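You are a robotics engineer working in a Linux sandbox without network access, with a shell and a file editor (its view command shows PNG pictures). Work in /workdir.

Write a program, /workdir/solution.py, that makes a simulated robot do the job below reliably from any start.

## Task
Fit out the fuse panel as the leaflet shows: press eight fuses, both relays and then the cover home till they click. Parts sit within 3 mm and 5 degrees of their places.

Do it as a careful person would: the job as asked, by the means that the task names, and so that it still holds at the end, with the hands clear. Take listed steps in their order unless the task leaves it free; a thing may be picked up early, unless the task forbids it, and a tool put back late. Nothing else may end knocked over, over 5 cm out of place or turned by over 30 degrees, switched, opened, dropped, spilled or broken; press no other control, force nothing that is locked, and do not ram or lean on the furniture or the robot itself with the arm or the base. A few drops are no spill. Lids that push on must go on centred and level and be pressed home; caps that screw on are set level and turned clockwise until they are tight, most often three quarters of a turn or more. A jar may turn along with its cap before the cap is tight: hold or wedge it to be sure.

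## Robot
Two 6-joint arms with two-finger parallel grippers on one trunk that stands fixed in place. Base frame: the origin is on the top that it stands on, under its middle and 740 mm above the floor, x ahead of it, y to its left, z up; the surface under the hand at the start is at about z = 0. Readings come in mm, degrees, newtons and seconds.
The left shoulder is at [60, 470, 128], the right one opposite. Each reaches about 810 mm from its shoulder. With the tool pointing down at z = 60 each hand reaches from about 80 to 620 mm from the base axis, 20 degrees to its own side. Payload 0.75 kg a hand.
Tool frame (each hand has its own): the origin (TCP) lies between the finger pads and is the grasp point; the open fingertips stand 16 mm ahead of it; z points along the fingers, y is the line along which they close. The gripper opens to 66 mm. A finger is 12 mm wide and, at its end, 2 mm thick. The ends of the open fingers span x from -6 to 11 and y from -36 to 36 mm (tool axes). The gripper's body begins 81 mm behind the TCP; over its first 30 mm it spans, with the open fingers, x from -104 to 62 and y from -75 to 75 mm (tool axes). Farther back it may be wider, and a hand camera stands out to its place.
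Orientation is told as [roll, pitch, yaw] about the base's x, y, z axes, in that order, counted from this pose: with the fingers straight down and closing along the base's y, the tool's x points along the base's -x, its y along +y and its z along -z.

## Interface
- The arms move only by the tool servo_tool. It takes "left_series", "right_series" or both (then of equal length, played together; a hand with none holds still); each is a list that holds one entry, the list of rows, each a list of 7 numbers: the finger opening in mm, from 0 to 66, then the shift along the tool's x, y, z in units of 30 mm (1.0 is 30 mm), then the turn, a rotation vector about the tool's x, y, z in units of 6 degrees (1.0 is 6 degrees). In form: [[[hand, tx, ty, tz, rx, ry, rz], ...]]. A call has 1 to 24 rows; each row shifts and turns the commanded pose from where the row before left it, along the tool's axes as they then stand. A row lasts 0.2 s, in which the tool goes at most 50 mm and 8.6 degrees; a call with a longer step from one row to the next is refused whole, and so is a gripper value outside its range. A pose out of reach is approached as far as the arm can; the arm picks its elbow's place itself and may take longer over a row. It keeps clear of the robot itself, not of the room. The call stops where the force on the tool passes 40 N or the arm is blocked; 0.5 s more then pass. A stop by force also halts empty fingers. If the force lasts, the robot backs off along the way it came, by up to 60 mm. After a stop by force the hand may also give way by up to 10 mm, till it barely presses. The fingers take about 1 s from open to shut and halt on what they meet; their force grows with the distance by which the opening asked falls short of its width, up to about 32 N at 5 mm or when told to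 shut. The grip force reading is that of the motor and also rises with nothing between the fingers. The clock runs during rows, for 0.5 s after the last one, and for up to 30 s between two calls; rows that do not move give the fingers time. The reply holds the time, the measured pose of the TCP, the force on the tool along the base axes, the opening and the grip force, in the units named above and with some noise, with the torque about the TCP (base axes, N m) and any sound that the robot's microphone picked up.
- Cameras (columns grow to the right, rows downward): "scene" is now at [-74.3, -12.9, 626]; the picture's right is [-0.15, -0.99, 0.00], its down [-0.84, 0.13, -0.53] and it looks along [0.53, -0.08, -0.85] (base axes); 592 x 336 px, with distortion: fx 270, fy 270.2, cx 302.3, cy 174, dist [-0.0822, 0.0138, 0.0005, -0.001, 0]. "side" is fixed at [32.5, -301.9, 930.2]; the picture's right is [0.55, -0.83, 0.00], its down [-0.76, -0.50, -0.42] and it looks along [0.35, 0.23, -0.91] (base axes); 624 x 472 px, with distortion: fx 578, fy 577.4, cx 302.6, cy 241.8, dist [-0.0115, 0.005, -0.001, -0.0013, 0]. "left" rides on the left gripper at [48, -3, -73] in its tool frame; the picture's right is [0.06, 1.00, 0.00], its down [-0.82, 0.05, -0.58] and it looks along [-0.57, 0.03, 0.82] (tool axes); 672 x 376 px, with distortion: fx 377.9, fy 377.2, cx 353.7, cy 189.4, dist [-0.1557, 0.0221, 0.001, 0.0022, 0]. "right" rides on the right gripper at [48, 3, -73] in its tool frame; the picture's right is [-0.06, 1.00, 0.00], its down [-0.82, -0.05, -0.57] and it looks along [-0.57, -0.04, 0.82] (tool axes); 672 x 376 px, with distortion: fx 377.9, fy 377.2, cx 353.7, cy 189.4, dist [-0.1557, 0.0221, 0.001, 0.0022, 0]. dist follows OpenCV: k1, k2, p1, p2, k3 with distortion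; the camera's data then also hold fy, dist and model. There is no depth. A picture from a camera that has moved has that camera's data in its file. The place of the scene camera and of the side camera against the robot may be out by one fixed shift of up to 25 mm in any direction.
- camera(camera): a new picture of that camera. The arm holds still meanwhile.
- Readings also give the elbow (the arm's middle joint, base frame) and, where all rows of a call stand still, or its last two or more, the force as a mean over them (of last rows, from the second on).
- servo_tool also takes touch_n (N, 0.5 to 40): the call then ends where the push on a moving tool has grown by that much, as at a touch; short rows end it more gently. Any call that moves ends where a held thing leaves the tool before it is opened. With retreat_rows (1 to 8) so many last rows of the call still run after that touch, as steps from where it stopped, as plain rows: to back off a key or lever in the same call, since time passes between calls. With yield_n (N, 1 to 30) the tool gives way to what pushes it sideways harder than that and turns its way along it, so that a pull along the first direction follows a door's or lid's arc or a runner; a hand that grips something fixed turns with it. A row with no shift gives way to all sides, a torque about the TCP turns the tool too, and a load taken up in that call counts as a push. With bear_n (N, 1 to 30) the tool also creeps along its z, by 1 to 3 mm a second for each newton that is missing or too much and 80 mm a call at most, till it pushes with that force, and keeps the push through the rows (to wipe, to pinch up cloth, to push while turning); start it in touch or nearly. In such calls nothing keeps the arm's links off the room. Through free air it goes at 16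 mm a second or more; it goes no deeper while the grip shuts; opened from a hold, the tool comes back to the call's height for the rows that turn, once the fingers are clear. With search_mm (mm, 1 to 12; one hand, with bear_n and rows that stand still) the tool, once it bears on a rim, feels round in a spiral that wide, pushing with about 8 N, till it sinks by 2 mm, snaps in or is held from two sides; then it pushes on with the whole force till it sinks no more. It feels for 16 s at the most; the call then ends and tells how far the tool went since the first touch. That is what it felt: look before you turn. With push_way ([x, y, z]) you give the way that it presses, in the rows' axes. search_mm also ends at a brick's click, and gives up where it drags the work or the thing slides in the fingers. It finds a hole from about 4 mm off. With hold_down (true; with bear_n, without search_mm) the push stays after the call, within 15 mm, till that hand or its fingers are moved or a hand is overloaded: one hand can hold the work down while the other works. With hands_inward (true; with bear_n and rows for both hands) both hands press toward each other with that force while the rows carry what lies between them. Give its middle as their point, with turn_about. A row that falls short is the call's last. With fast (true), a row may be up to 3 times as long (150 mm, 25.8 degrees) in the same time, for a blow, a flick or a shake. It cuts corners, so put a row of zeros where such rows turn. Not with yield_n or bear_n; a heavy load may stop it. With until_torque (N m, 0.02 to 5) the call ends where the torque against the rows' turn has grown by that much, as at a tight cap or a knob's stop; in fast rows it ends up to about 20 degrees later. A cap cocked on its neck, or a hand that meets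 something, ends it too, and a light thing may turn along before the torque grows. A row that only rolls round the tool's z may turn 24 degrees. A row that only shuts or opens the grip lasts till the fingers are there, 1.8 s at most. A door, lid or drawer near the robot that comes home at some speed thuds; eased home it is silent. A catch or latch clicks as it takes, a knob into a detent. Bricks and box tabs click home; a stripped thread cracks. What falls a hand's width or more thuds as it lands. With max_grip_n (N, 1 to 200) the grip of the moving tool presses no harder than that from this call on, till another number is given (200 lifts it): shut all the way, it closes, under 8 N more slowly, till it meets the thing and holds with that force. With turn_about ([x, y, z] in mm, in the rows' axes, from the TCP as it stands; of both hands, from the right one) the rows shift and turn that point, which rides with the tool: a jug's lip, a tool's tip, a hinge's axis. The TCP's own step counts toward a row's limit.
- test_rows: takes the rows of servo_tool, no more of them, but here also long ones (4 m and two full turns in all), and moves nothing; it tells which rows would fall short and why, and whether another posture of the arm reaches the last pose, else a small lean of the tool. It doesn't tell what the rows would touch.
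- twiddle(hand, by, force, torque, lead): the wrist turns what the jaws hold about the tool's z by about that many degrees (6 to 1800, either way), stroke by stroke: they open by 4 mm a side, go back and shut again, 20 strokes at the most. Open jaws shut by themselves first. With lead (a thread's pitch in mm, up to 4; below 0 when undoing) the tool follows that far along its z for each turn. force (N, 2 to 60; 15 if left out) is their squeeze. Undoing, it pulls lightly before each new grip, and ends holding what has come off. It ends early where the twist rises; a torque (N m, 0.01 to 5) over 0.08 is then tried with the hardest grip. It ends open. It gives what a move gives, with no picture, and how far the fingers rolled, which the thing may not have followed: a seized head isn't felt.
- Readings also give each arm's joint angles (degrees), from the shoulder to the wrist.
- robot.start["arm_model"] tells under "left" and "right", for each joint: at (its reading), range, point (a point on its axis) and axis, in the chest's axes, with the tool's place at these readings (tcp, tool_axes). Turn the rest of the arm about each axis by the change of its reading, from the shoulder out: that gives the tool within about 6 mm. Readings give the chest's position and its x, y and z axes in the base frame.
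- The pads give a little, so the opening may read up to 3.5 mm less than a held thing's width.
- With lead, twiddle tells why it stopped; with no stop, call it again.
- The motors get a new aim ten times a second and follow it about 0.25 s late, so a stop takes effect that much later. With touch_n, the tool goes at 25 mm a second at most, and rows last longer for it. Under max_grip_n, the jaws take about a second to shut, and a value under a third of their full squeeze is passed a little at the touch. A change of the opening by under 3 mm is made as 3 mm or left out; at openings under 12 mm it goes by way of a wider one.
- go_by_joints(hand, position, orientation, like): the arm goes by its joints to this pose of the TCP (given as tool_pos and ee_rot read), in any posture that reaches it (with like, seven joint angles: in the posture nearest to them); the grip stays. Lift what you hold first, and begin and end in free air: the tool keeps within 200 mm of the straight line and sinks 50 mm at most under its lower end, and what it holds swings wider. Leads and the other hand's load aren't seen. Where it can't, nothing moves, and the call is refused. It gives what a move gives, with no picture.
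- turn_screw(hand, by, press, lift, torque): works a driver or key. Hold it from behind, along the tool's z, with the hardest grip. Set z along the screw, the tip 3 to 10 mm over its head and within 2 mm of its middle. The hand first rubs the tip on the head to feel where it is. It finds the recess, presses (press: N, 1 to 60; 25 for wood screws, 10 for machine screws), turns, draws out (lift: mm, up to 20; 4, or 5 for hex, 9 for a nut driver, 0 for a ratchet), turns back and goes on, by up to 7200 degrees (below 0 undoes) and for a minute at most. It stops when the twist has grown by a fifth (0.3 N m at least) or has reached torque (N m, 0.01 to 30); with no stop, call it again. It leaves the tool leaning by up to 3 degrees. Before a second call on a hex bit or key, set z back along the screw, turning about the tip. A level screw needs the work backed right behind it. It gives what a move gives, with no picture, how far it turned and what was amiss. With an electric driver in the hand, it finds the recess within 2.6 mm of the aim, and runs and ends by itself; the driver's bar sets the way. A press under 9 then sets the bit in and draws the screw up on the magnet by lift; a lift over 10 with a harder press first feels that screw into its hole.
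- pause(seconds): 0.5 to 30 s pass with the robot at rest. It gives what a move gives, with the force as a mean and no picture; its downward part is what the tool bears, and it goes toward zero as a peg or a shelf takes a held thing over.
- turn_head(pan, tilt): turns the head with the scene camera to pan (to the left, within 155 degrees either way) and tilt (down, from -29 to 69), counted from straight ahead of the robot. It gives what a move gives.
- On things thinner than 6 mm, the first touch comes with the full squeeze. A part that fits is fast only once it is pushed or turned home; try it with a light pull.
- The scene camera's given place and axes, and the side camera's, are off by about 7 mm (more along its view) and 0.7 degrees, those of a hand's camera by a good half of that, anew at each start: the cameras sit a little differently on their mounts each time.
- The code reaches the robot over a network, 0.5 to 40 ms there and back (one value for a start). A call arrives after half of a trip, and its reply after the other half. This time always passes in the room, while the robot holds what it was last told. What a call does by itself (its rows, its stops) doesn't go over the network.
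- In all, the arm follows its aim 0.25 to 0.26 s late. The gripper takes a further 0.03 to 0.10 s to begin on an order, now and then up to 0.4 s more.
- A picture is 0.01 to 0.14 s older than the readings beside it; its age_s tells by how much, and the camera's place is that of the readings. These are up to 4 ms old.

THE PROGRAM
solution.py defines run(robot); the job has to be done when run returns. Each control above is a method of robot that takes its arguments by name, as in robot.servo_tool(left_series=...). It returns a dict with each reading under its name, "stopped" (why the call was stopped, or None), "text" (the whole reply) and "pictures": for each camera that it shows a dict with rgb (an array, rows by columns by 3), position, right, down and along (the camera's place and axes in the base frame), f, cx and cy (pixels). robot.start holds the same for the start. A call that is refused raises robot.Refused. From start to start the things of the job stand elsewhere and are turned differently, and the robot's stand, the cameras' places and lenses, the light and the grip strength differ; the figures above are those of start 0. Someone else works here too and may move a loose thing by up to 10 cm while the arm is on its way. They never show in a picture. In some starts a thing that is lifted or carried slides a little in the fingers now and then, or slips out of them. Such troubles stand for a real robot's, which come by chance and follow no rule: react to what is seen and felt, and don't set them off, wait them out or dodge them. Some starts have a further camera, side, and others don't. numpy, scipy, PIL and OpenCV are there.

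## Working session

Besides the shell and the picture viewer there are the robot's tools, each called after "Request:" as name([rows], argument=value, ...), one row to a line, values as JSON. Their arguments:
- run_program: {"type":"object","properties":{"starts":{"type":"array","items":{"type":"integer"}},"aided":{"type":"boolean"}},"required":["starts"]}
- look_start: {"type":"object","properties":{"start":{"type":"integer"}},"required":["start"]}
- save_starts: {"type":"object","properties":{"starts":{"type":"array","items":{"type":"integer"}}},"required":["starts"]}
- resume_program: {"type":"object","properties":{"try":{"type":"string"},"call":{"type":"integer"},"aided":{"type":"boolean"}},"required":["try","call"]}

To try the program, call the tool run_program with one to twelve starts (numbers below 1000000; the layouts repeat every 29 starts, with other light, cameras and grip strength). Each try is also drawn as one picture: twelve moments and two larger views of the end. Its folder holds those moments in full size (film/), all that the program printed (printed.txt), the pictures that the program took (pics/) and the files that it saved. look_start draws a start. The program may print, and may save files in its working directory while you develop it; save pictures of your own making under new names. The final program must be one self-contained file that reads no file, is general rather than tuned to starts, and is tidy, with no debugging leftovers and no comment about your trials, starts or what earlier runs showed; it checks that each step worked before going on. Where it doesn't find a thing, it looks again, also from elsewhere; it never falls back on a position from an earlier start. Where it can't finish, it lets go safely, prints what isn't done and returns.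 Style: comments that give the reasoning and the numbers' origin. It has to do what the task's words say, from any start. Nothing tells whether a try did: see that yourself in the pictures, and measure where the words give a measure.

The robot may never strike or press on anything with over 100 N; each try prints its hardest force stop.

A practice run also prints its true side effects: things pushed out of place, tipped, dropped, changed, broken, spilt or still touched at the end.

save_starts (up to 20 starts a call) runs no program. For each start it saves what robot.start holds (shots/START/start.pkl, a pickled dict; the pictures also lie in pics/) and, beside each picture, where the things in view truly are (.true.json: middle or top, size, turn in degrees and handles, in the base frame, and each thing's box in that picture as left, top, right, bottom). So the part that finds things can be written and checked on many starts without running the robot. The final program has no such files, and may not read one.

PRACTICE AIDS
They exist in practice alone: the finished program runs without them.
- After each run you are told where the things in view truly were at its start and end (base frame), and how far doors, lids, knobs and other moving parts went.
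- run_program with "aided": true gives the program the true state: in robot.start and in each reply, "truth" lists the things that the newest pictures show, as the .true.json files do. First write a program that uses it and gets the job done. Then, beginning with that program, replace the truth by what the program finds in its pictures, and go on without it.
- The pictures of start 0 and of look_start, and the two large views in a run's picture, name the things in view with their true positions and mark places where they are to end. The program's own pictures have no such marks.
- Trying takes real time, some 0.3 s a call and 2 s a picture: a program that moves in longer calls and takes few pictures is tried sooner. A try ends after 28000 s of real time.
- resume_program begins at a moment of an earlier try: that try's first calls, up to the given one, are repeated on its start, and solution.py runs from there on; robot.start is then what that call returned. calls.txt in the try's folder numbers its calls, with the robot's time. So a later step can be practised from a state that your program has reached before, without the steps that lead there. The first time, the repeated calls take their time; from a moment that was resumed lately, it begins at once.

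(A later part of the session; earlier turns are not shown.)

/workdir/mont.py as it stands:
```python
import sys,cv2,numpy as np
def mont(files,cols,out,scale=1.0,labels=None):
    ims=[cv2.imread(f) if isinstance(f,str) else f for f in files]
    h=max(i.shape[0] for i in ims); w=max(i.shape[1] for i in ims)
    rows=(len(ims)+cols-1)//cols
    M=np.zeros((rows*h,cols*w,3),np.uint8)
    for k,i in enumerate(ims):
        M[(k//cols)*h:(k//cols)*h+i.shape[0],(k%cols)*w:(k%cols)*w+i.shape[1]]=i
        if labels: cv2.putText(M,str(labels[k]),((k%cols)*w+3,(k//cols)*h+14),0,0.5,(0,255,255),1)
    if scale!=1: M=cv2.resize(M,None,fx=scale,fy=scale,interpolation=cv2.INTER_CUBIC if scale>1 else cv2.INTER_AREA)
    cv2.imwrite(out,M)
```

View /workdir/v/a.png

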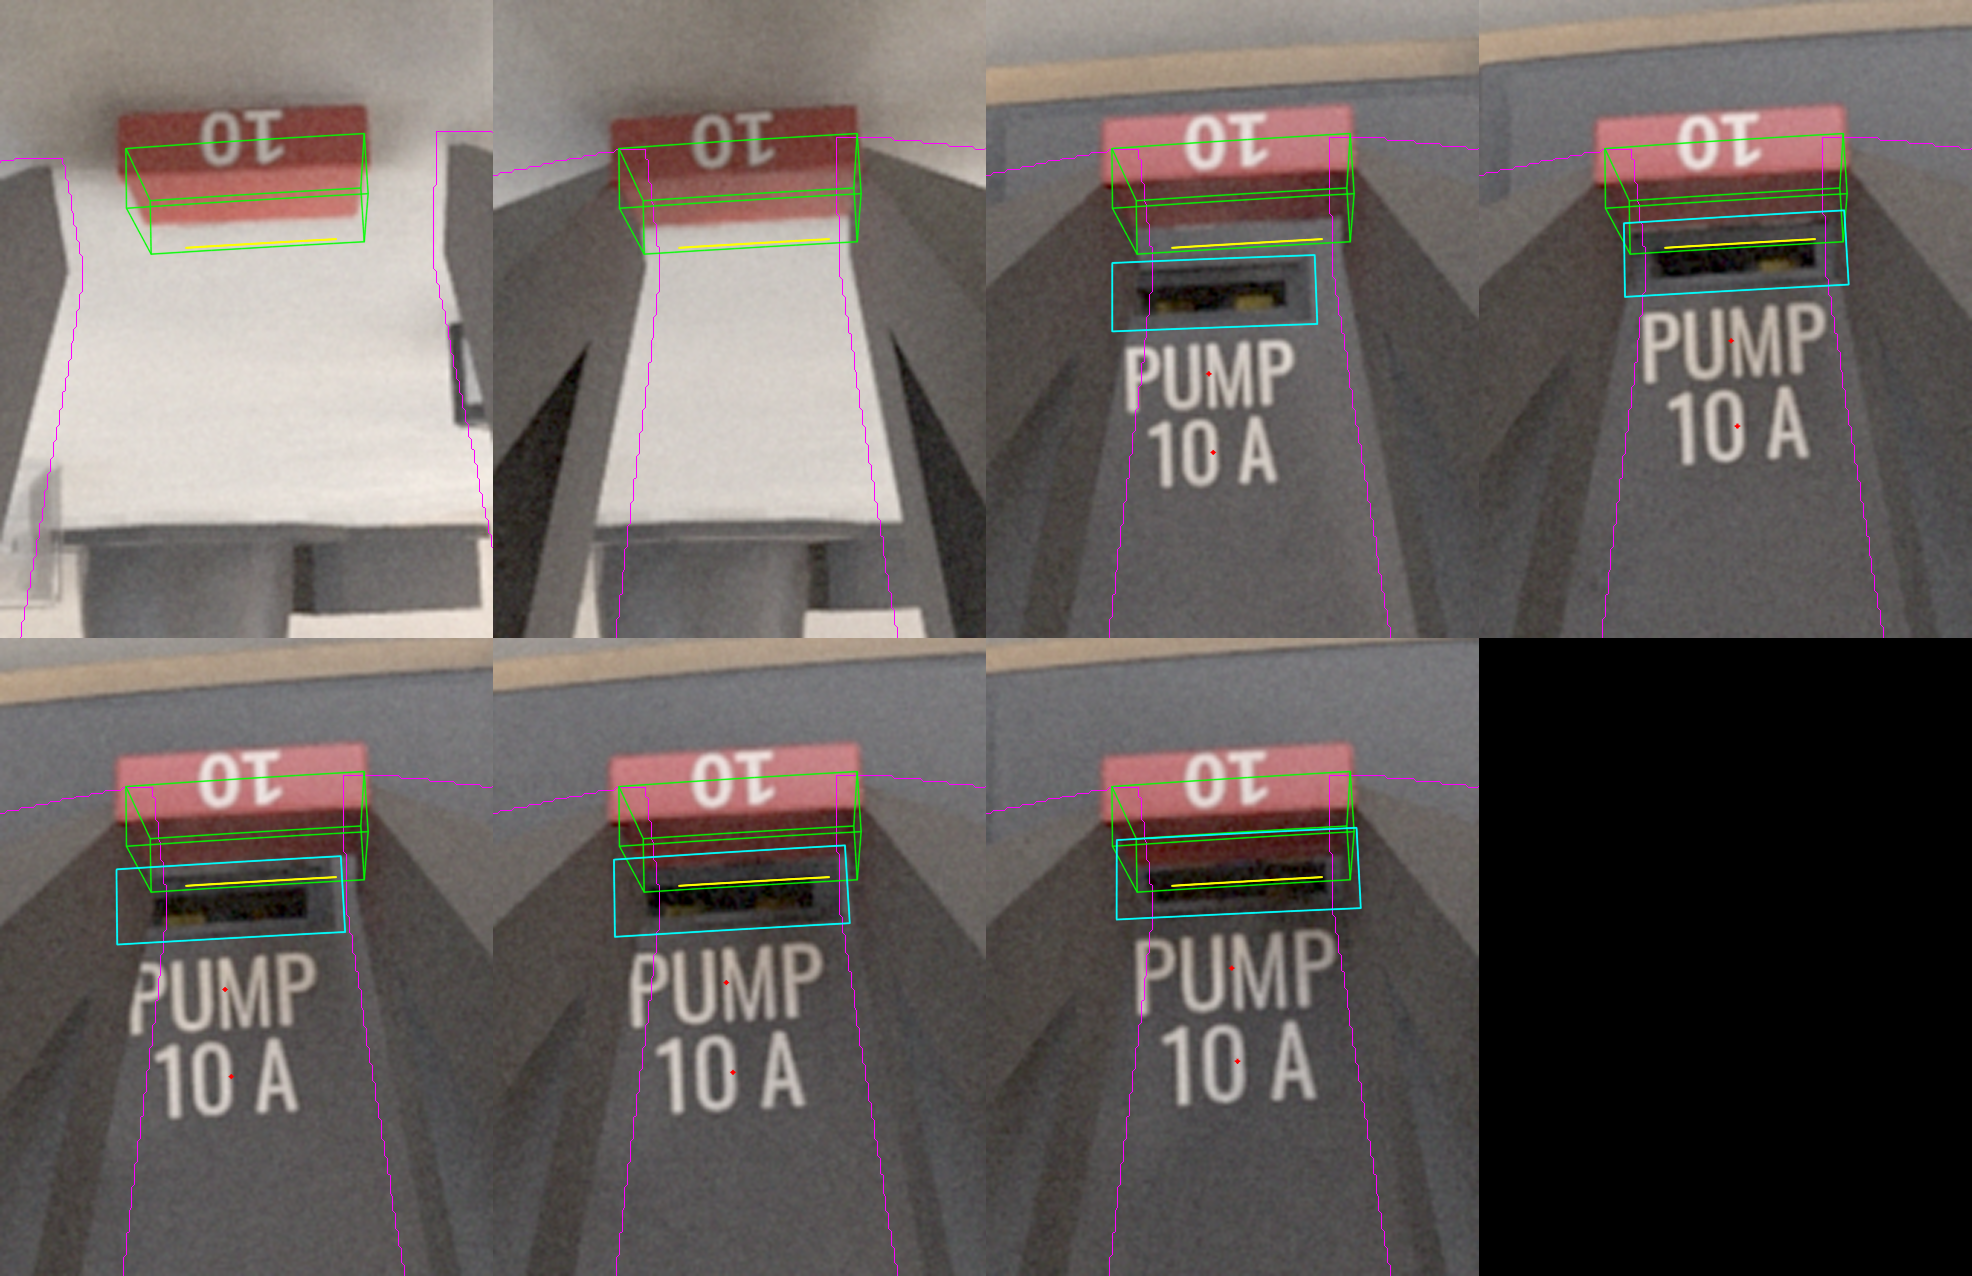

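```bash
cd /workdir && ls && wc -l src/* dev.py && cat src/a_geom.py src/b_view.py
```

```text
__pycache__
ba2.py
ba7.py
build.sh
dev.py
kin.py
mont.py
old
pics
runs
shots
solution.py
src
start0
t.py
truth.py
v
vis0.py
words.py
   89 src/a_geom.py
   56 src/b_view.py
  101 src/c_panel.py
   48 src/d_chain.py
  202 src/e_arm.py
   28 src/x_a.py
   67 src/x_exp.py
   26 dev.py
  617 total
import cv2
import numpy as np
from scipy import ndimage
from scipy.spatial.transform import Rotation

# ---------------------------------------------------------------- geometry
# Lengths are in mm and angles in radians unless a name says otherwise. A pose is a 4 x 4 matrix.

DEG = np.pi / 180
X, Y, Z = np.eye(3)


def vec(*values):
    return np.array(values, float)


def rot(rotvec):
    return cv2.Rodrigues(np.asarray(rotvec, float))[0]


def rotvec(matrix):
    return Rotation.from_matrix(matrix).as_rotvec()


def pose(matrix=np.eye(3), place=(0, 0, 0)):
    result = np.eye(4)
    result[:3, :3] = matrix
    result[:3, 3] = place
    return result


def flat_pose(x, y, yaw, z=0.0):
    return pose(rot(Z * yaw), (x, y, z))


def inv(p):
    return pose(p[:3, :3].T, -p[:3, :3].T @ p[:3, 3])


def apply(p, points):
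    return np.asarray(points, float) @ p[:3, :3].T + p[:3, 3]


def shifted(p, shift):
    return pose(p[:3, :3], p[:3, 3] + shift)


def nudged(p, step):
    """The pose shifted by step[:3] and turned by step[3:], both along its own axes."""
    return p @ pose(rot(step[3:]), step[:3])


def difference(a, b):
    """The step for which nudged(a, step) is b."""
    d = inv(a) @ b
    return np.r_[d[:3, 3], rotvec(d[:3, :3])]


def yaw_of(p):
    return np.arctan2(p[1, 0], p[0, 0])


def wrap(angle, period=2 * np.pi):
    return (angle + period / 2) % period - period / 2


def norm(v):
    return np.linalg.norm(v, axis=-1)


def pointing_down(yaw=0.0, lean=0.0):
    """Tool axes with the fingers down; lean > 0 lifts the side of the hand's camera."""
    return rot(Z * yaw) @ rot(Y * (np.pi + lean))


def solve(residuals, start, steps, rounds=8, soft=None):
    """Gauss-Newton with numeric slopes; residuals beyond `soft` lose their weight (Cauchy)."""
    x = np.array(start, float)
    steps = np.broadcast_to(steps, x.shape)
    for _ in range(rounds):
        r = residuals(x)
        slopes = np.array([residuals(x + d) - r for d in np.diag(steps)]).T
        weight = np.ones_like(r) if soft is None else 1 / np.sqrt(1 + (r / soft) ** 2)
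        change = np.linalg.lstsq(slopes * weight[:, None], -r * weight, rcond=None)[0]
        x += change * steps
        if np.abs(change).max() < 0.1:
            break
    return x



# ---------------------------------------------------------------- pictures

class View:
    """A picture, its lens, and the camera's pose: `given` by the robot, `pose` as best known."""

    def __init__(self, picture):
        self.rgb = picture["rgb"].astype(np.float32)
        self.focal = vec(picture["f"], picture["fy"])
        self.middle = vec(picture["cx"], picture["cy"])
        self.dist = np.array(picture["dist"], float)
        axes = np.column_stack([picture[key] for key in ("right", "down", "along")])
        self.given = self.pose = pose(rot(rotvec(axes)), picture["position"])
        self.clear = np.ones(self.rgb.shape[:2], np.float32)  # 0 where the fingers hide the scene

    def project(self, points, camera=None):
        local = apply(inv(self.pose if camera is None else camera), points)
        depth = np.maximum(local[..., 2], 1e-3)
        x, y = local[..., 0] / depth, local[..., 1] / depth
        r2 = np.minimum(x * x + y * y, 2.5)  # beyond the picture's corners the lens model folds back
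        k1, k2, p1, p2, k3 = self.dist
        radial = 1 + r2 * (k1 + r2 * (k2 + r2 * k3))
        bent = np.stack([x * radial + 2 * p1 * x * y + p2 * (r2 + 2 * x * x),
                         y * radial + 2 * p2 * x * y + p1 * (r2 + 2 * y * y)], -1)
        return np.clip(bent * self.focal + self.middle, -9999, 9999)

    def rays(self, pixels):
        """Lines of sight in the camera's axes, of depth 1."""
        bent = (np.asarray(pixels, float) - self.middle) / self.focal
        flat = cv2.undistortPointsIter(bent.reshape(-1, 1, 2), np.eye(3), self.dist, None, None,
                                       (cv2.TERM_CRITERIA_COUNT, 30, 0))[:, 0]
        return np.c_[flat, np.ones(len(flat))].reshape(bent.shape[:-1] + (3,))

    def hit(self, pixels, height):
        rays = self.rays(pixels) @ self.pose[:3, :3].T
        return self.pose[:3, 3] + rays * ((height - self.pose[2, 3]) / rays[..., 2:])

    def sample(self, image, points):
        """An image of this view's size, read at a grid of points in the room; 0 outside the picture."""
        return read_at(image, self.project(points))


def read_at(image, pixels):
    return cv2.remap(image, pixels.astype(np.float32), None, cv2.INTER_LINEAR)


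def grid(x_span, y_span, step, height):
    """Points of a level plane: rows go along x, columns along y."""
    x, y = np.meshgrid(np.arange(x_span[0], x_span[1] + step / 2, step),
                       np.arange(y_span[0], y_span[1] + step / 2, step), indexing="ij")
    return np.stack([x, y, np.full(x.shape, float(height))], -1)


def within(points, centre, half):
    return (np.abs(points[..., :len(half)] - centre) <= half).all(-1)
```

```bash
cd /workdir && cat src/c_panel.py src/d_chain.py
```

```text
# ---------------------------------------------------------------- the panel
# The panel is screwed down, so it serves as the frame of the room: the origin is on the table
# under its middle, x points away from the robot, y to the left. All sizes were measured in
# rectified pictures.

PLATE_TOP = 40.0
PLATE, TIER, BOARD = vec(51, 94), vec(57, 100), vec(72, 118)  # half sizes of its three steps
FAR, NEAR = 30.0, -17.0  # x of the two rows of sockets

# The leaflet's steps 2 to 4 in its order: the part and the middle of its socket.
SOCKETS = [("green", FAR, -27), ("orange", FAR, 6), ("blue", FAR, 39), ("red", FAR, 72),
           ("blue", NEAR, -27), ("red", NEAR, 6), ("yellow", NEAR, 39), ("brown", NEAR, 72),
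           ("relay", FAR, -68), ("relay", NEAR, -68)]

# The white words by the sockets are sharp landmarks: x and y of the ink's centroid, y of the
# word's middle, and its length. All are 7 mm high, and each pair of rows is one label.
WORDS = np.array([
    (21.22, 72.67, 72.4, 17.8), (12.89, 72.37, 72.4, 13.0),  # PUMP 10 A
    (21.02, 39.52, 39.4, 21.1), (12.92, 39.55, 39.5, 13.0),  # FRIDGE 15 A
    (20.97, 6.34, 6.3, 17.3), (12.79, 6.43, 6.4, 9.6),  # HOOD 5 A
    (20.87, -26.89, -26.8, 16.5), (12.84, -26.62, -26.8, 13.8),  # SLIDE 30 A
    (16.65, -67.72, -68.0, 17.9), (8.19, -67.41, -68.0, 18.6),  # PUMP RELAY
    (-26.21, 71.98, 72.3, 21.3), (-34.50, 71.96, 72.4, 14.5),  # LIGHTS 7.5 A
    (-25.90, 39.56, 39.3, 14.5), (-34.52, 39.95, 39.6, 13.9),  # STEP 20 A
    (-26.20, 6.19, 6.4, 10.9), (-34.45, 6.29, 6.3, 13.1),  # FAN 10 A
    (-26.15, -26.76, -26.7, 22.5), (-34.45, -26.76, -26.8, 13.0),  # HEATER 15 A
    (-30.44, -67.79, -68.0, 14.5), (-38.74, -67.36, -68.0, 18.6)])  # STEP RELAY


def match_panel(view, x_span, y_span, yaws, scales=(1.0,)):
    """Lay the picture flat and slide a drawing of the ten labels over its small bright spots.

    Returns the correlation, the panel's pose and the scale at which it fits best.
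    """
    step, half = 2.0, vec(56, 100)
    stencil = grid(*np.c_[-half, half], step, PLATE_TOP)
    area = grid(x_span + half[0] * vec(-1, 1), y_span + half[1] * vec(-1, 1), step, PLATE_TOP)
    light = view.sample(cv2.GaussianBlur(view.rgb.min(2), (0, 0), 0.8), area) + 8
    ground = cv2.morphologyEx(light, cv2.MORPH_OPEN, np.ones((11, 11)))  # 22 mm: higher than a label
    ink = np.clip(np.log(light / ground), 0, 0.7) * (view.sample(view.clear, area) > 0.99)
    best = 0.0, np.eye(4), 1.0
    for yaw in yaws:
        for scale in scales:
            local = stencil @ rot(Z * yaw) / scale
            drawing = np.any([within(local, (x, y), (4, length / 2)) for x, _, y, length in WORDS], axis=0)
            scores = cv2.matchTemplate(ink, cv2.GaussianBlur(np.float32(drawing), (0, 0), 1), cv2.TM_CCOEFF_NORMED)
            row, column = np.unravel_index(scores.argmax(), scores.shape)
            if scores.max() > best[0]:
                best = scores.max(), flat_pose(x_span[0] + row * step, y_span[0] + column * step, yaw), scale
    return best


def sight_words(view, rough):
    """Centroids of the words (if rough: of whole labels) that are in full view: (points, pixels)."""
    white = view.rgb.min(2)  # coloured fuses are dark in their weakest channel
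    points, pixels = [], []
    for words in WORDS.reshape(-1, 2 if rough else 1, 4):
        x, y = np.average(words[:, :2], axis=0, weights=words[:, 3])
        half = vec(np.ptp(words[:, 0]) / 2 + 3.5, words[:, 3].max() / 2)
        middle = vec(words[:, 0].mean(), words[0, 2])
        reach = half + (vec(6, 5) if rough else vec(0.6, 2))  # lines are 1.2 apart, labels over 10
        window = grid(*np.c_[middle - reach, middle + reach], 0.25, PLATE_TOP)
        if view.sample(view.clear, window)[within(window, middle, half + 0.5)].min() < 0.99:
            continue
        patch = view.sample(white, window) * (view.sample(view.clear, window) > 0.99)
        ground, peak = np.percentile(patch[patch > 0], (15, 97))
        ink = np.clip((patch - ground) / (peak - ground + 1) - 0.2, 0, 0.6)
        inked = window[ink > 0.25][:, :2]
        # A word that is partly hidden, or has something bright beside it, has the wrong size.
        if peak < 1.6 * ground or not len(inked) or np.abs(np.ptp(inked, axis=0) - 2 * half).max() > (4 if rough else 1.3):
            continue
        points.append((x, y, PLATE_TOP))
        pixels.append(view.project(np.average(window.reshape(-1, 3), axis=0, weights=ink.ravel())))
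    return np.reshape(points, (-1, 3)), np.reshape(pixels, (-1, 2))


def fit_camera(view, doubt, passes):
    """Correct view.pose by the words, given its doubt (mm, radians). Returns how many words agree."""
    before, spread = view.pose, np.repeat(doubt, 3)
    for rough in passes:
        points, pixels = sight_words(view, rough)
        if not len(points):
            return 0
        noise = 1.5 if rough else 0.3  # pixels

        def residuals(step):
            return np.r_[(view.project(points, nudged(before, step)) - pixels).ravel() / noise, step / spread]

        start = solve(residuals, difference(before, view.pose), np.repeat((0.05, 2e-4), 3), 2)
        view.pose = nudged(before, solve(residuals, start, np.repeat((0.05, 2e-4), 3), soft=2))
    return int((norm(view.project(points) - pixels) < 1.2).sum())


def lock_on(view):
    """Find the camera's pose from the panel when it may be off by several cm and degrees."""
    _, seen, scale = match_panel(view, (-70, 70), (-70, 70), np.arange(-9, 10, 3) * DEG, (0.92, 0.96, 1, 1.04, 1.08))
    view.pose = inv(seen) @ view.pose
    view.pose[:3, 3] = (view.pose[:3, 3] - Z * PLATE_TOP) / scale + Z * PLATE_TOP
    return fit_camera(view, (30, 6 * DEG), (True, True, True, False, False))

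# ---------------------------------------------------------------- arms

class Chain:
    """One arm as waist, shoulder, elbow and a roll-pitch-roll wrist, with sizes from arm_model.

    Joint values are those of the right arm; the left one, its mirror image, counts three of them
    the other way round.
    """

    def __init__(self, model, chest):
        used = [0, 1, 3, 4, 5, 6]
        points = np.array(model["point"])[used]
        mirror = np.sign(model["axis"][0][2])
        self.shoulder = points[1] + chest
        upper, fore = points[2] - points[1], points[4] - points[2]
        self.lengths = norm(upper), norm(fore), norm(model["tcp"] - points[4])
        self.crank = np.arccos(upper[2] / norm(upper)) * np.sign(upper[:2] @ fore[:2]) - model["at"][1] * DEG
        limits = np.array(model["range"])[used] * vec(mirror, 1, 1, mirror, 1, mirror)[:, None] * DEG
        self.low, self.high = limits.min(1), limits.max(1)
        # Turned more than 77 degrees inward the waist meets the robot's body (test_rows says so).
        self.low[0], self.high[0] = sorted(vec(-60, 76) * mirror * DEG)

    def elbow(self, q):
        return self.shoulder + rot(Z * q[0]) @ rot(Y * (q[1] + self.crank)) @ Z * self.lengths[0]

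    def forward(self, q):
        fore = rot(Z * q[0]) @ rot(Y * (q[1] + q[2]))
        axes = fore @ rot(Z * q[3]) @ rot(Y * q[4]) @ rot(Z * q[5])
        return pose(axes, self.elbow(q) + fore[:, 2] * self.lengths[1] + axes[:, 2] * self.lengths[2])

    def joints(self, p):
        """Joint values with the elbow up and the wrist bent down; a wrist out of reach is pulled in."""
        upper, fore, hand = self.lengths
        wrist = p[:3, 3] - p[:3, 2] * hand - self.shoulder
        span = min(norm(wrist), upper + fore - 1e-6)
        slope = np.arctan2(norm(wrist[:2]), wrist[2])
        at_shoulder = np.arccos(np.clip((upper ** 2 + span ** 2 - fore ** 2) / (2 * upper * span), -1, 1))
        at_wrist = np.arccos(np.clip((fore ** 2 + span ** 2 - upper ** 2) / (2 * fore * span), -1, 1))
        waist, lift = np.arctan2(wrist[1], wrist[0]), slope - at_shoulder - self.crank
        m = (rot(Z * waist) @ rot(Y * (slope + at_wrist))).T @ p[:3, :3]
        return vec(waist, lift, slope + at_wrist - lift, np.arctan2(m[1, 2], m[0, 2]),
                   np.arccos(np.clip(m[2, 2], -1, 1)), np.arctan2(m[2, 1], -m[2, 0]))

    def margin(self, q):
        """How far the joints are from their stops, a stretched elbow and a straight wrist."""
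        return min((q - self.low).min(), (self.high - q).min(), q[2] - self.crank - 14 * DEG, q[4] - 15 * DEG)
```

```bash
cd /workdir && cat src/e_arm.py src/x_exp.py dev.py
```

```text
class Setback(Exception):
    """A step did not work out; the caller makes the arm safe, looks again and tries anew."""


OPEN = 66.0
TIP_HALF = 5.0  # a finger ends in a straight edge 10 mm long, along the hand's x

# Outline of a finger, measured in the other hand's pictures: depth behind the tip, x from and to,
# and y of the inner and outer face beyond half the opening.
FINGER = np.array([(0, -5, 5, 0, 1.5), (25, -15, 13, 1.5, 13), (45, -23, 22, 3, 22), (65, -31, 34, 5, 24),
                   (85, -33, 34, 6, 24)])

# Joint stiffness in N mm per radian, from the force readings against the joints' lag.
STIFFNESS = vec(400, 150, 250, 100, 200, 50) * 1e3


class Arm:
    """An arm with its camera. Its `hand` pose lies in the panel's frame, midway between the tips.

    The readings are off by some mm and degrees, so the hand is reckoned through a model that is
    fitted to views of the panel: base pose, an offset for each joint, and the camera's mount. The
    tips are then measured in the camera's own picture, which ties them to all that it sees.
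    """

    def __init__(self, robot, side, panel):
        self.robot, self.side = robot, side
        self.chain = Chain(robot.start["arm_model"][side], robot.start["chest position"])
        self.read(robot.start)
        self.given_mount = inv(self.chain.forward(self.q)) @ View(robot.start["pictures"][side]).given
        self.first_base = inv(panel)
        self.model = np.zeros(18)
        self.base, self.offsets, self.mount = self.unpack(self.model)
        self.tips = inv(self.given_mount) @ pose(place=16 * Z)  # the hand's pose as the camera sees it
        self.tips_doubt = 10.0
        self.trim = np.eye(4)  # what the last close look at the panel adds to the model
        self.sightings, self.brightest = [], 0
        self.aim, self.gap_aim, self.clicks = self.q, OPEN, 0
        self.resume()

    # ---- model

    def unpack(self, model):
        return nudged(np.eye(4), model[:6]) @ self.first_base, model[6:12], nudged(self.given_mount, model[12:])

    def camera_at(self, q):
        return self.trim @ self.base @ self.chain.forward(q + self.offsets) @ self.mount

    def hand_at(self, q):
        return self.camera_at(q) @ self.tips

    def joints_for(self, hand):
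        return self.chain.joints(inv(self.trim @ self.base) @ hand @ inv(self.mount @ self.tips)) - self.offsets

    @property
    def hand(self):
        return self.hand_at(self.q)

    def learn(self, view):
        """Fit the model anew, with one more view whose pose is known from the panel."""
        self.sightings.append((self.joints_in(view), view.pose @ self.tips))
        # Doubts: the first guess of the panel on a level table, the joints' zeros, the mount.
        doubt = np.r_[30, 30, 2, vec(0.2, 0.2, 4, 2, 2, 2, 2, 2, 2) * DEG, 6, 6, 6, vec(0.6, 0.6, 0.6) * DEG]
        scatter = np.repeat((0.5, 0.3 * DEG), 3)

        def residuals(model):
            base, offsets, mount = self.unpack(model)
            misses = [difference(seen, base @ self.chain.forward(q + offsets) @ mount @ self.tips) / scatter
                      for q, seen in self.sightings]
            return np.r_[np.ravel(misses), model / doubt]

        self.model = solve(residuals, self.model, doubt / 100, 4)
        self.base, self.offsets, self.mount = self.unpack(self.model)

    # ---- seeing

    def joints_in(self, view):
        return self.chain.joints(view.given @ inv(self.given_mount))

    def look(self):
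        view = View(self.robot.camera(camera=self.side)["pictures"][self.side])
        self.q = self.joints_in(view)
        view.pose = self.camera_at(self.q)
        for way in (-1, 1):
            outline = np.array([[(x, way * (self.gap / 2 + y), -row[0]) for x in row[1:3] for y in row[3:]]
                                for row in FINGER])
            for piece in zip(outline, outline[1:]):
                pixels = view.project(apply(self.tips, np.vstack(piece)), np.eye(4))
                cv2.fillConvexPoly(view.clear, cv2.convexHull(pixels.round().astype(np.int32)), 0)
        margin = 2 * int(4 * self.tips_doubt) + 1  # a mm at the tips is four pixels
        view.clear = cv2.erode(view.clear, np.ones((margin, margin)))
        if self.gap > OPEN - 0.5:
            self.brightest = np.maximum(self.brightest, view.rgb.mean(2))
        return view

    def find_tips(self, view):
        """Measure the open fingers' tips: they are what stayed dark in all pictures so far."""
        corners = []
        for way in (-1, 1):
            expected = view.project(apply(self.tips, (TIP_HALF, way * OPEN / 2, 0)), np.eye(4))
            window = expected + grid((-70, 70), (-70, 70), 0.25, 0)[..., :2]
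            patch = cv2.GaussianBlur(read_at(self.brightest, window), (0, 0), 1.5)
            dark, light = np.percentile(patch, (8, 70))
            labels, _ = ndimage.label(patch < (dark + light) / 2)
            finger = window[labels == np.bincount(labels[labels > 0], minlength=2).argmax()]
            if light < 1.5 * dark or not len(finger):
                return False
            corners.append(finger[np.argmax(finger @ vec(-way, -1))] + vec(-way, -1) * 0.4)  # blur rounds it off
        rays = view.rays(corners)
        depths, miss = np.linalg.lstsq(np.c_[-rays[0], rays[1]], OPEN * self.tips[:3, 1], rcond=None)[:2]
        found = pose(self.tips[:3, :3], depths @ rays / 2 - TIP_HALF * self.tips[:3, 0])
        if miss[0] > 1.5 ** 2 or norm(difference(self.tips, found)) > 20:
            return False
        self.sightings = [(q, seen @ inv(self.tips) @ found) for q, seen in self.sightings]
        self.tips, self.tips_doubt = found, 1.0
        return True

    # ---- moving

    def read(self, reply):
        axes = Rotation.from_euler("xyz", reply[self.side + "_ee_rot"], degrees=True).as_matrix()
        self.q = self.chain.joints(pose(axes @ pointing_down(), reply[self.side + "_tool_pos"]))
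        self.gap = reply[self.side + "_finger_gap"]
        self.force = np.array(reply[self.side + "_force"])
        self.reply = reply

    def resume(self):
        """Rows count from the robot's own aim, which a stop changes: set it to where the arm is."""
        tool = self.chain.forward(self.q)
        angles = Rotation.from_matrix(tool[:3, :3] @ pointing_down().T).as_euler("xyz", degrees=True)
        self.aim = self.q
        self.read(self.robot.go_by_joints(hand=self.side, position=tool[:3, 3].tolist(), orientation=angles.tolist(),
                                          like=self.reply[self.side + "_joint angles"]))

    def play(self, path, gap=None):
        """Go through a list of joint values, in as many rows as the servo's limits ask for."""
        self.gap_aim = self.gap_aim if gap is None else float(np.clip(gap, 0, OPEN))
        rows = []
        for goal in path:
            count = 1
            while True:
                poses = [self.chain.forward(q) for q in np.linspace(self.aim, goal, count + 1)]
                steps = np.array([difference(a, b) for a, b in zip(poses, poses[1:])])
                excess = max(norm(steps[:, :3]).max() / 40, norm(steps[:, 3:]).max() / (8.4 * DEG))
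                if excess <= 1:
                    break
                count = max(count + 1, int(count * excess))
            rows += [[self.gap_aim, *(step[:3] / 30).tolist(), *(step[3:] / (6 * DEG)).tolist()] for step in steps]
            self.aim = goal
        for first in range(0, len(rows), 24):
            self.read(self.robot.servo_tool(**{self.side + "_series": [rows[first:first + 24]]}))
            self.clicks += "click" in self.reply["text"]
            if self.reply["stopped"] or "out of reach" in self.reply["text"]:
                self.aim = self.q
                raise Setback(self.reply["stopped"] or "the arm fell short")

    def rest(self, rows=1, gap=None):
        self.play([self.aim] * rows, gap)

    def line(self, start, goal, pace=15.0):
        """Joint values along a straight way between two hand poses, `pace` mm a row."""
        step = difference(start, goal)
        count = int(np.ceil(max(norm(step[:3]) / pace, norm(step[3:]) / (4 * DEG), 1)))
        return [self.joints_for(nudged(start, step * k / count)) for k in range(1, count + 1)]

    def shift(self, by, pace=15.0, gap=None):
        aimed = self.hand_at(self.aim)
        self.play(self.line(aimed, shifted(aimed, by), pace), gap)

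    def steer(self, goal, drop=0.0):
        """Add to the aim what the hand is still off, sideways and in its turn, and sink by `drop`.

        The height gets no such feedback: the shoulder sticks over 15 mm when it changes direction,
        so all fine moves come from above and only ever go down.
        """
        hand, aimed = self.hand, self.hand_at(self.aim)
        miss = (goal[:3, 3] - hand[:3, 3]) * vec(1, 1, 0)
        turn = rotvec(goal[:3, :3] @ hand[:3, :3].T)
        turn *= np.clip(1 - 0.3 * DEG / (norm(turn) + 1e-9), 0, 0.7)  # the servo is deaf to 0.3 degrees
        self.play(self.line(aimed, pose(rot(turn) @ aimed[:3, :3], aimed[:3, 3] + miss - drop * Z), 8))

    def sink(self, goal, slack=0.5):
        """Come down onto a pose; false if something holds the hand up before."""
        stuck = 0.0
        for _ in range(20):
            height = self.hand[2, 3] - goal[2, 3]
            if height < 1 and (norm(self.hand[:2, 3] - goal[:2, 3]) < slack or height < -1):
                return True
            drop = 0.0 if height < 1 else min(max(height - 4, 0.6 * height), 25)
            self.steer(goal, drop)
            moved = height - (self.hand[2, 3] - goal[2, 3])
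            stuck = stuck + drop if moved < 0.2 * drop else 0.0
            if stuck > 8:
                return False
        return True

    def yielding(self, force, point):
        """How far to aim the joints ahead so that their springs push with `force` at `point`."""
        local = apply(inv(self.hand), point)
        slopes = [(apply(self.hand_at(self.q + d), local) - point) / 1e-4 for d in np.eye(6) * 1e-4]
        return np.array(slopes) @ force / STIFFNESS

import pickle
LOG=[]
TRUTH={2:dict(y=-60,fuse=(182,-114,172),relay=(480,-109,-129),stage=(190,-120,110)),
       1:None}
def run(robot):
    try: run_(robot)
    finally: pickle.dump(LOG,open('log.pkl','wb'))
def run_(robot):
    np.set_printoptions(precision=2,suppress=True,linewidth=200)
    s,panel,_=match_panel(View(robot.start['pictures']['scene']),(150,550),(-350,350),np.arange(-30,31,3)*DEG)
    L,R=Arm(robot,'left',panel),Arm(robot,'right',panel)
    _read=R.read
    def rd(r):
        _read(r); LOG.append(dict(kind='mv',tag=TAG[0],q=R.q,aim=R.aim,hand=R.hand,aimed=R.hand_at(R.aim),F=R.force,gap=R.gap,t=r['time_s'],text=r['text'],grip=r['right_grip_force']))
    TAG=['']; R.read=rd
    def pic(tag,keep=True):
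        v=R.look(); LOG.append(dict(kind='pic',tag=tag,view=v.__dict__,q=R.q,hand=R.hand,tips=R.tips,gap=R.gap)); return v
    L.play([L.chain.joints(pose(pointing_down(),(330,400,260)))])
    def watch(arm,target,yaw,lean,dist):
        h=pose(pointing_down(yaw,lean)); c=h@inv(arm.tips); ray=c[:3,2]
        return pose(h[:3,:3],target-ray*dist-c[:3,3])
    for k,(yaw,lean,dist,tg) in enumerate([(90,15,270,(0,-10)),(90,35,200,(0,-20)),(45,10,220,(0,0)),(0,10,230,(0,0)),(130,35,210,(0,0)),(180,40,220,(0,0)),(180,50,200,(0,-50)),(90,-15,300,(0,0)),(-20,25,230,(0,-30))]):
        q=R.joints_for(watch(R,vec(*tg,40),yaw*DEG,lean*DEG,dist))
        if R.chain.margin(q)<2*DEG: print(k,'unreachable',q/DEG); continue
        R.play([q,q]); v=pic('cal'); p0=v.pose
        n=lock_on(v) if len(R.sightings)<3 else fit_camera(v,(10,3*DEG),(True,True,False,False))
        d=difference(p0@R.tips,v.pose@R.tips); print(k,n,d[:3],d[3:]/DEG)
        LOG[-1]['n']=n
        if n>=8: R.learn(v)
    for y in (-100,-200,-300):
        q=R.joints_for(pose(pointing_down(60*DEG),(-170,y+60,120))); R.play([q,q]); v=pic('table')
    t0=R.tips; print('tips',R.find_tips(v),difference(t0,R.tips),'model',R.model[:3],R.model[3:12]/DEG,R.model[12:15],R.model[15:]/DEG,'panel',inv(R.base)[:3,3])
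    T=TRUTH[2]; toW=inv(flat_pose(355,T['y'],0))
    def arrive(goal,gap=None):
        R.trim=np.eye(4)
        top=shifted(goal,Z*max(40,110-goal[2,3])); q=R.joints_for(top); assert R.chain.margin(q)>0,q/DEG
        R.play([q]+R.line(top,shifted(goal,Z*9),15),gap); R.sink(goal)
    def touch(goal):
        R.sink(shifted(goal,Z*2.5)); R.steer(goal,4); R.shift(-4*Z); print(TAG[0],'touch',R.hand[:3,3]-goal[:3,3],R.force)
    x,y,a=T['fuse']; part=toW@flat_pose(x,y,(a+90)*DEG,2.55)@pose(place=(-9.3,0,0))
    def above(part,flip,ahead=6): return part@pose(pointing_down(flip*np.pi),(ahead,0,-2.55))
    flip=max((0,1),key=lambda f:R.chain.margin(R.joints_for(above(part,f))))
    g=above(part,flip); TAG[0]='pick'
    arrive(shifted(g,Z*60),40); pic('above60'); R.sink(shifted(g,Z*20)); pic('above20'); touch(g); pic('touch')
    R.rest(1,0); print('gap',R.gap,R.reply['right_grip_force']); pic('shut'); R.shift(Z*110); pic('lifted'); print('gap',R.gap)
    x,y,h=T['stage']; part=toW@flat_pose(x,y,h*DEG,2.55); g=above(part,flip); TAG[0]='put'
    print(R.joints_for(g)/DEG)
    arrive(shifted(g,Z*20)); touch(g); R.rest(1,30); pic('put'); R.shift(Z*40); pic('put40'); R.shift(Z*70); pic('put110')
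    al=45*DEG; G=pose(pointing_down(0,-al),vec(3,0,-2.55)+TIP_HALF*vec(np.cos(al),0,np.sin(al)))
    g=part@G; TAG[0]='take'; print(R.joints_for(g)/DEG)
    arrive(shifted(g,Z*22),34); pic('t22'); R.sink(shifted(g,Z*9)); pic('t9'); touch(g); pic('t0')
    R.rest(1,0); print('gap',R.gap,R.reply['right_grip_force']); pic('tshut'); R.shift(Z*110); pic('tlift')
    seat=pose(np.array([(0,0,-1),(0,-1,0),(-1,0,0)]).T,(FAR,72,50)); g=seat@G; TAG[0]='ins'
    arrive(shifted(g,Z*22))
    for h in (22,12):
        R.sink(shifted(g,Z*h)); v=pic('h%d'%h); p0=v.pose; n=fit_camera(v,(1.5,0.4*DEG),(False,False)); R.trim=v.pose@inv(p0)@R.trim
        d=difference(p0@R.tips,v.pose@R.tips); print('fix',n,d[:3],d[3:]/DEG)
    R.sink(shifted(g,Z*10),0.3); pic('h10')
    for k in range(8):
        R.steer(g,2); print(R.hand[:3,3]-g[:3,3],R.force,R.clicks)
        if k in (3,7): pic('d%d'%k)
    TAG[0]='press'; q0=R.aim; dq=R.yielding(-Z,seat[:3,3])
    for f in (4,8,12,16,20,24,28):
        R.play([q0+dq*f]); d=difference(g,R.hand); print(f,R.hand[:3,3]-g[:3,3],g[:3,:3]@d[3:]/DEG,R.force,R.gap,R.clicks)
        if R.clicks: print(R.reply['text'][-200:]); break
    pic('pressed'); R.play([q0]); R.rest(1,30); pic('released'); R.shift(Z*40); pic('up40'); R.shift(Z*40,gap=66); pic('up80')
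import glob,pickle,time,json,sys
for _f in sorted(glob.glob('/workdir/src/[a-v]_*.py')): exec(compile(open(_f).read(),_f,'exec'))
from mont import mont
np.set_printoptions(precision=2,suppress=True,linewidth=200)
def start(i): return pickle.load(open(f'/workdir/shots/{i}/start.pkl','rb'))
def bgr(v,g=1.0): return (255*(np.clip(v.rgb[...,::-1],0,255)/255)**g).astype(np.uint8).copy()
def load(run):
    log=pickle.load(open(glob.glob(f'/workdir/runs/{run}*/log.pkl')[0],'rb'))
    for l in log:
        if 'view' in l:
            v=View.__new__(View); v.__dict__.update(l['view']); v.rgb=v.rgb.astype(np.float32); v.clear=v.clear.astype(np.float32); l['v']=v
    return log
def crop(v,x,y,w,h,s,g=0.7):
    return cv2.resize(bgr(v,g)[y:y+h,x:x+w],None,fx=s,fy=s,interpolation=cv2.INTER_CUBIC)
import itertools
def draw_box(im,v,P,lo,hi,col,x,y,s,cam=None):
    C=np.array(list(itertools.product(*zip(lo,hi))),float)
    for a,b in itertools.combinations(range(8),2):
        if bin(a^b).count('1')==1:
            uv=(v.project(apply(P,np.linspace(C[a],C[b],8)),cam)-(x,y)+0.5)*s-0.5
            cv2.polylines(im,[(uv*16).astype(np.int32)],False,col,1,cv2.LINE_AA,4)
def draw_pts(im,uv,col,x,y,s,r=2):
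    for p in np.reshape(uv,(-1,2)): cv2.circle(im,tuple((((p-(x,y)+0.5)*s-0.5)*16).astype(int).tolist()),int(r*16),col,-1,cv2.LINE_AA,4)
def draw_mask(im,v,x,y,s):
    for c in cv2.findContours((v.clear<0.5).astype(np.uint8),cv2.RETR_LIST,cv2.CHAIN_APPROX_NONE)[0]:
        cv2.polylines(im,[((c[:,0]-(x,y)+0.5)*s).astype(np.int32)],True,(255,0,255),1)
```

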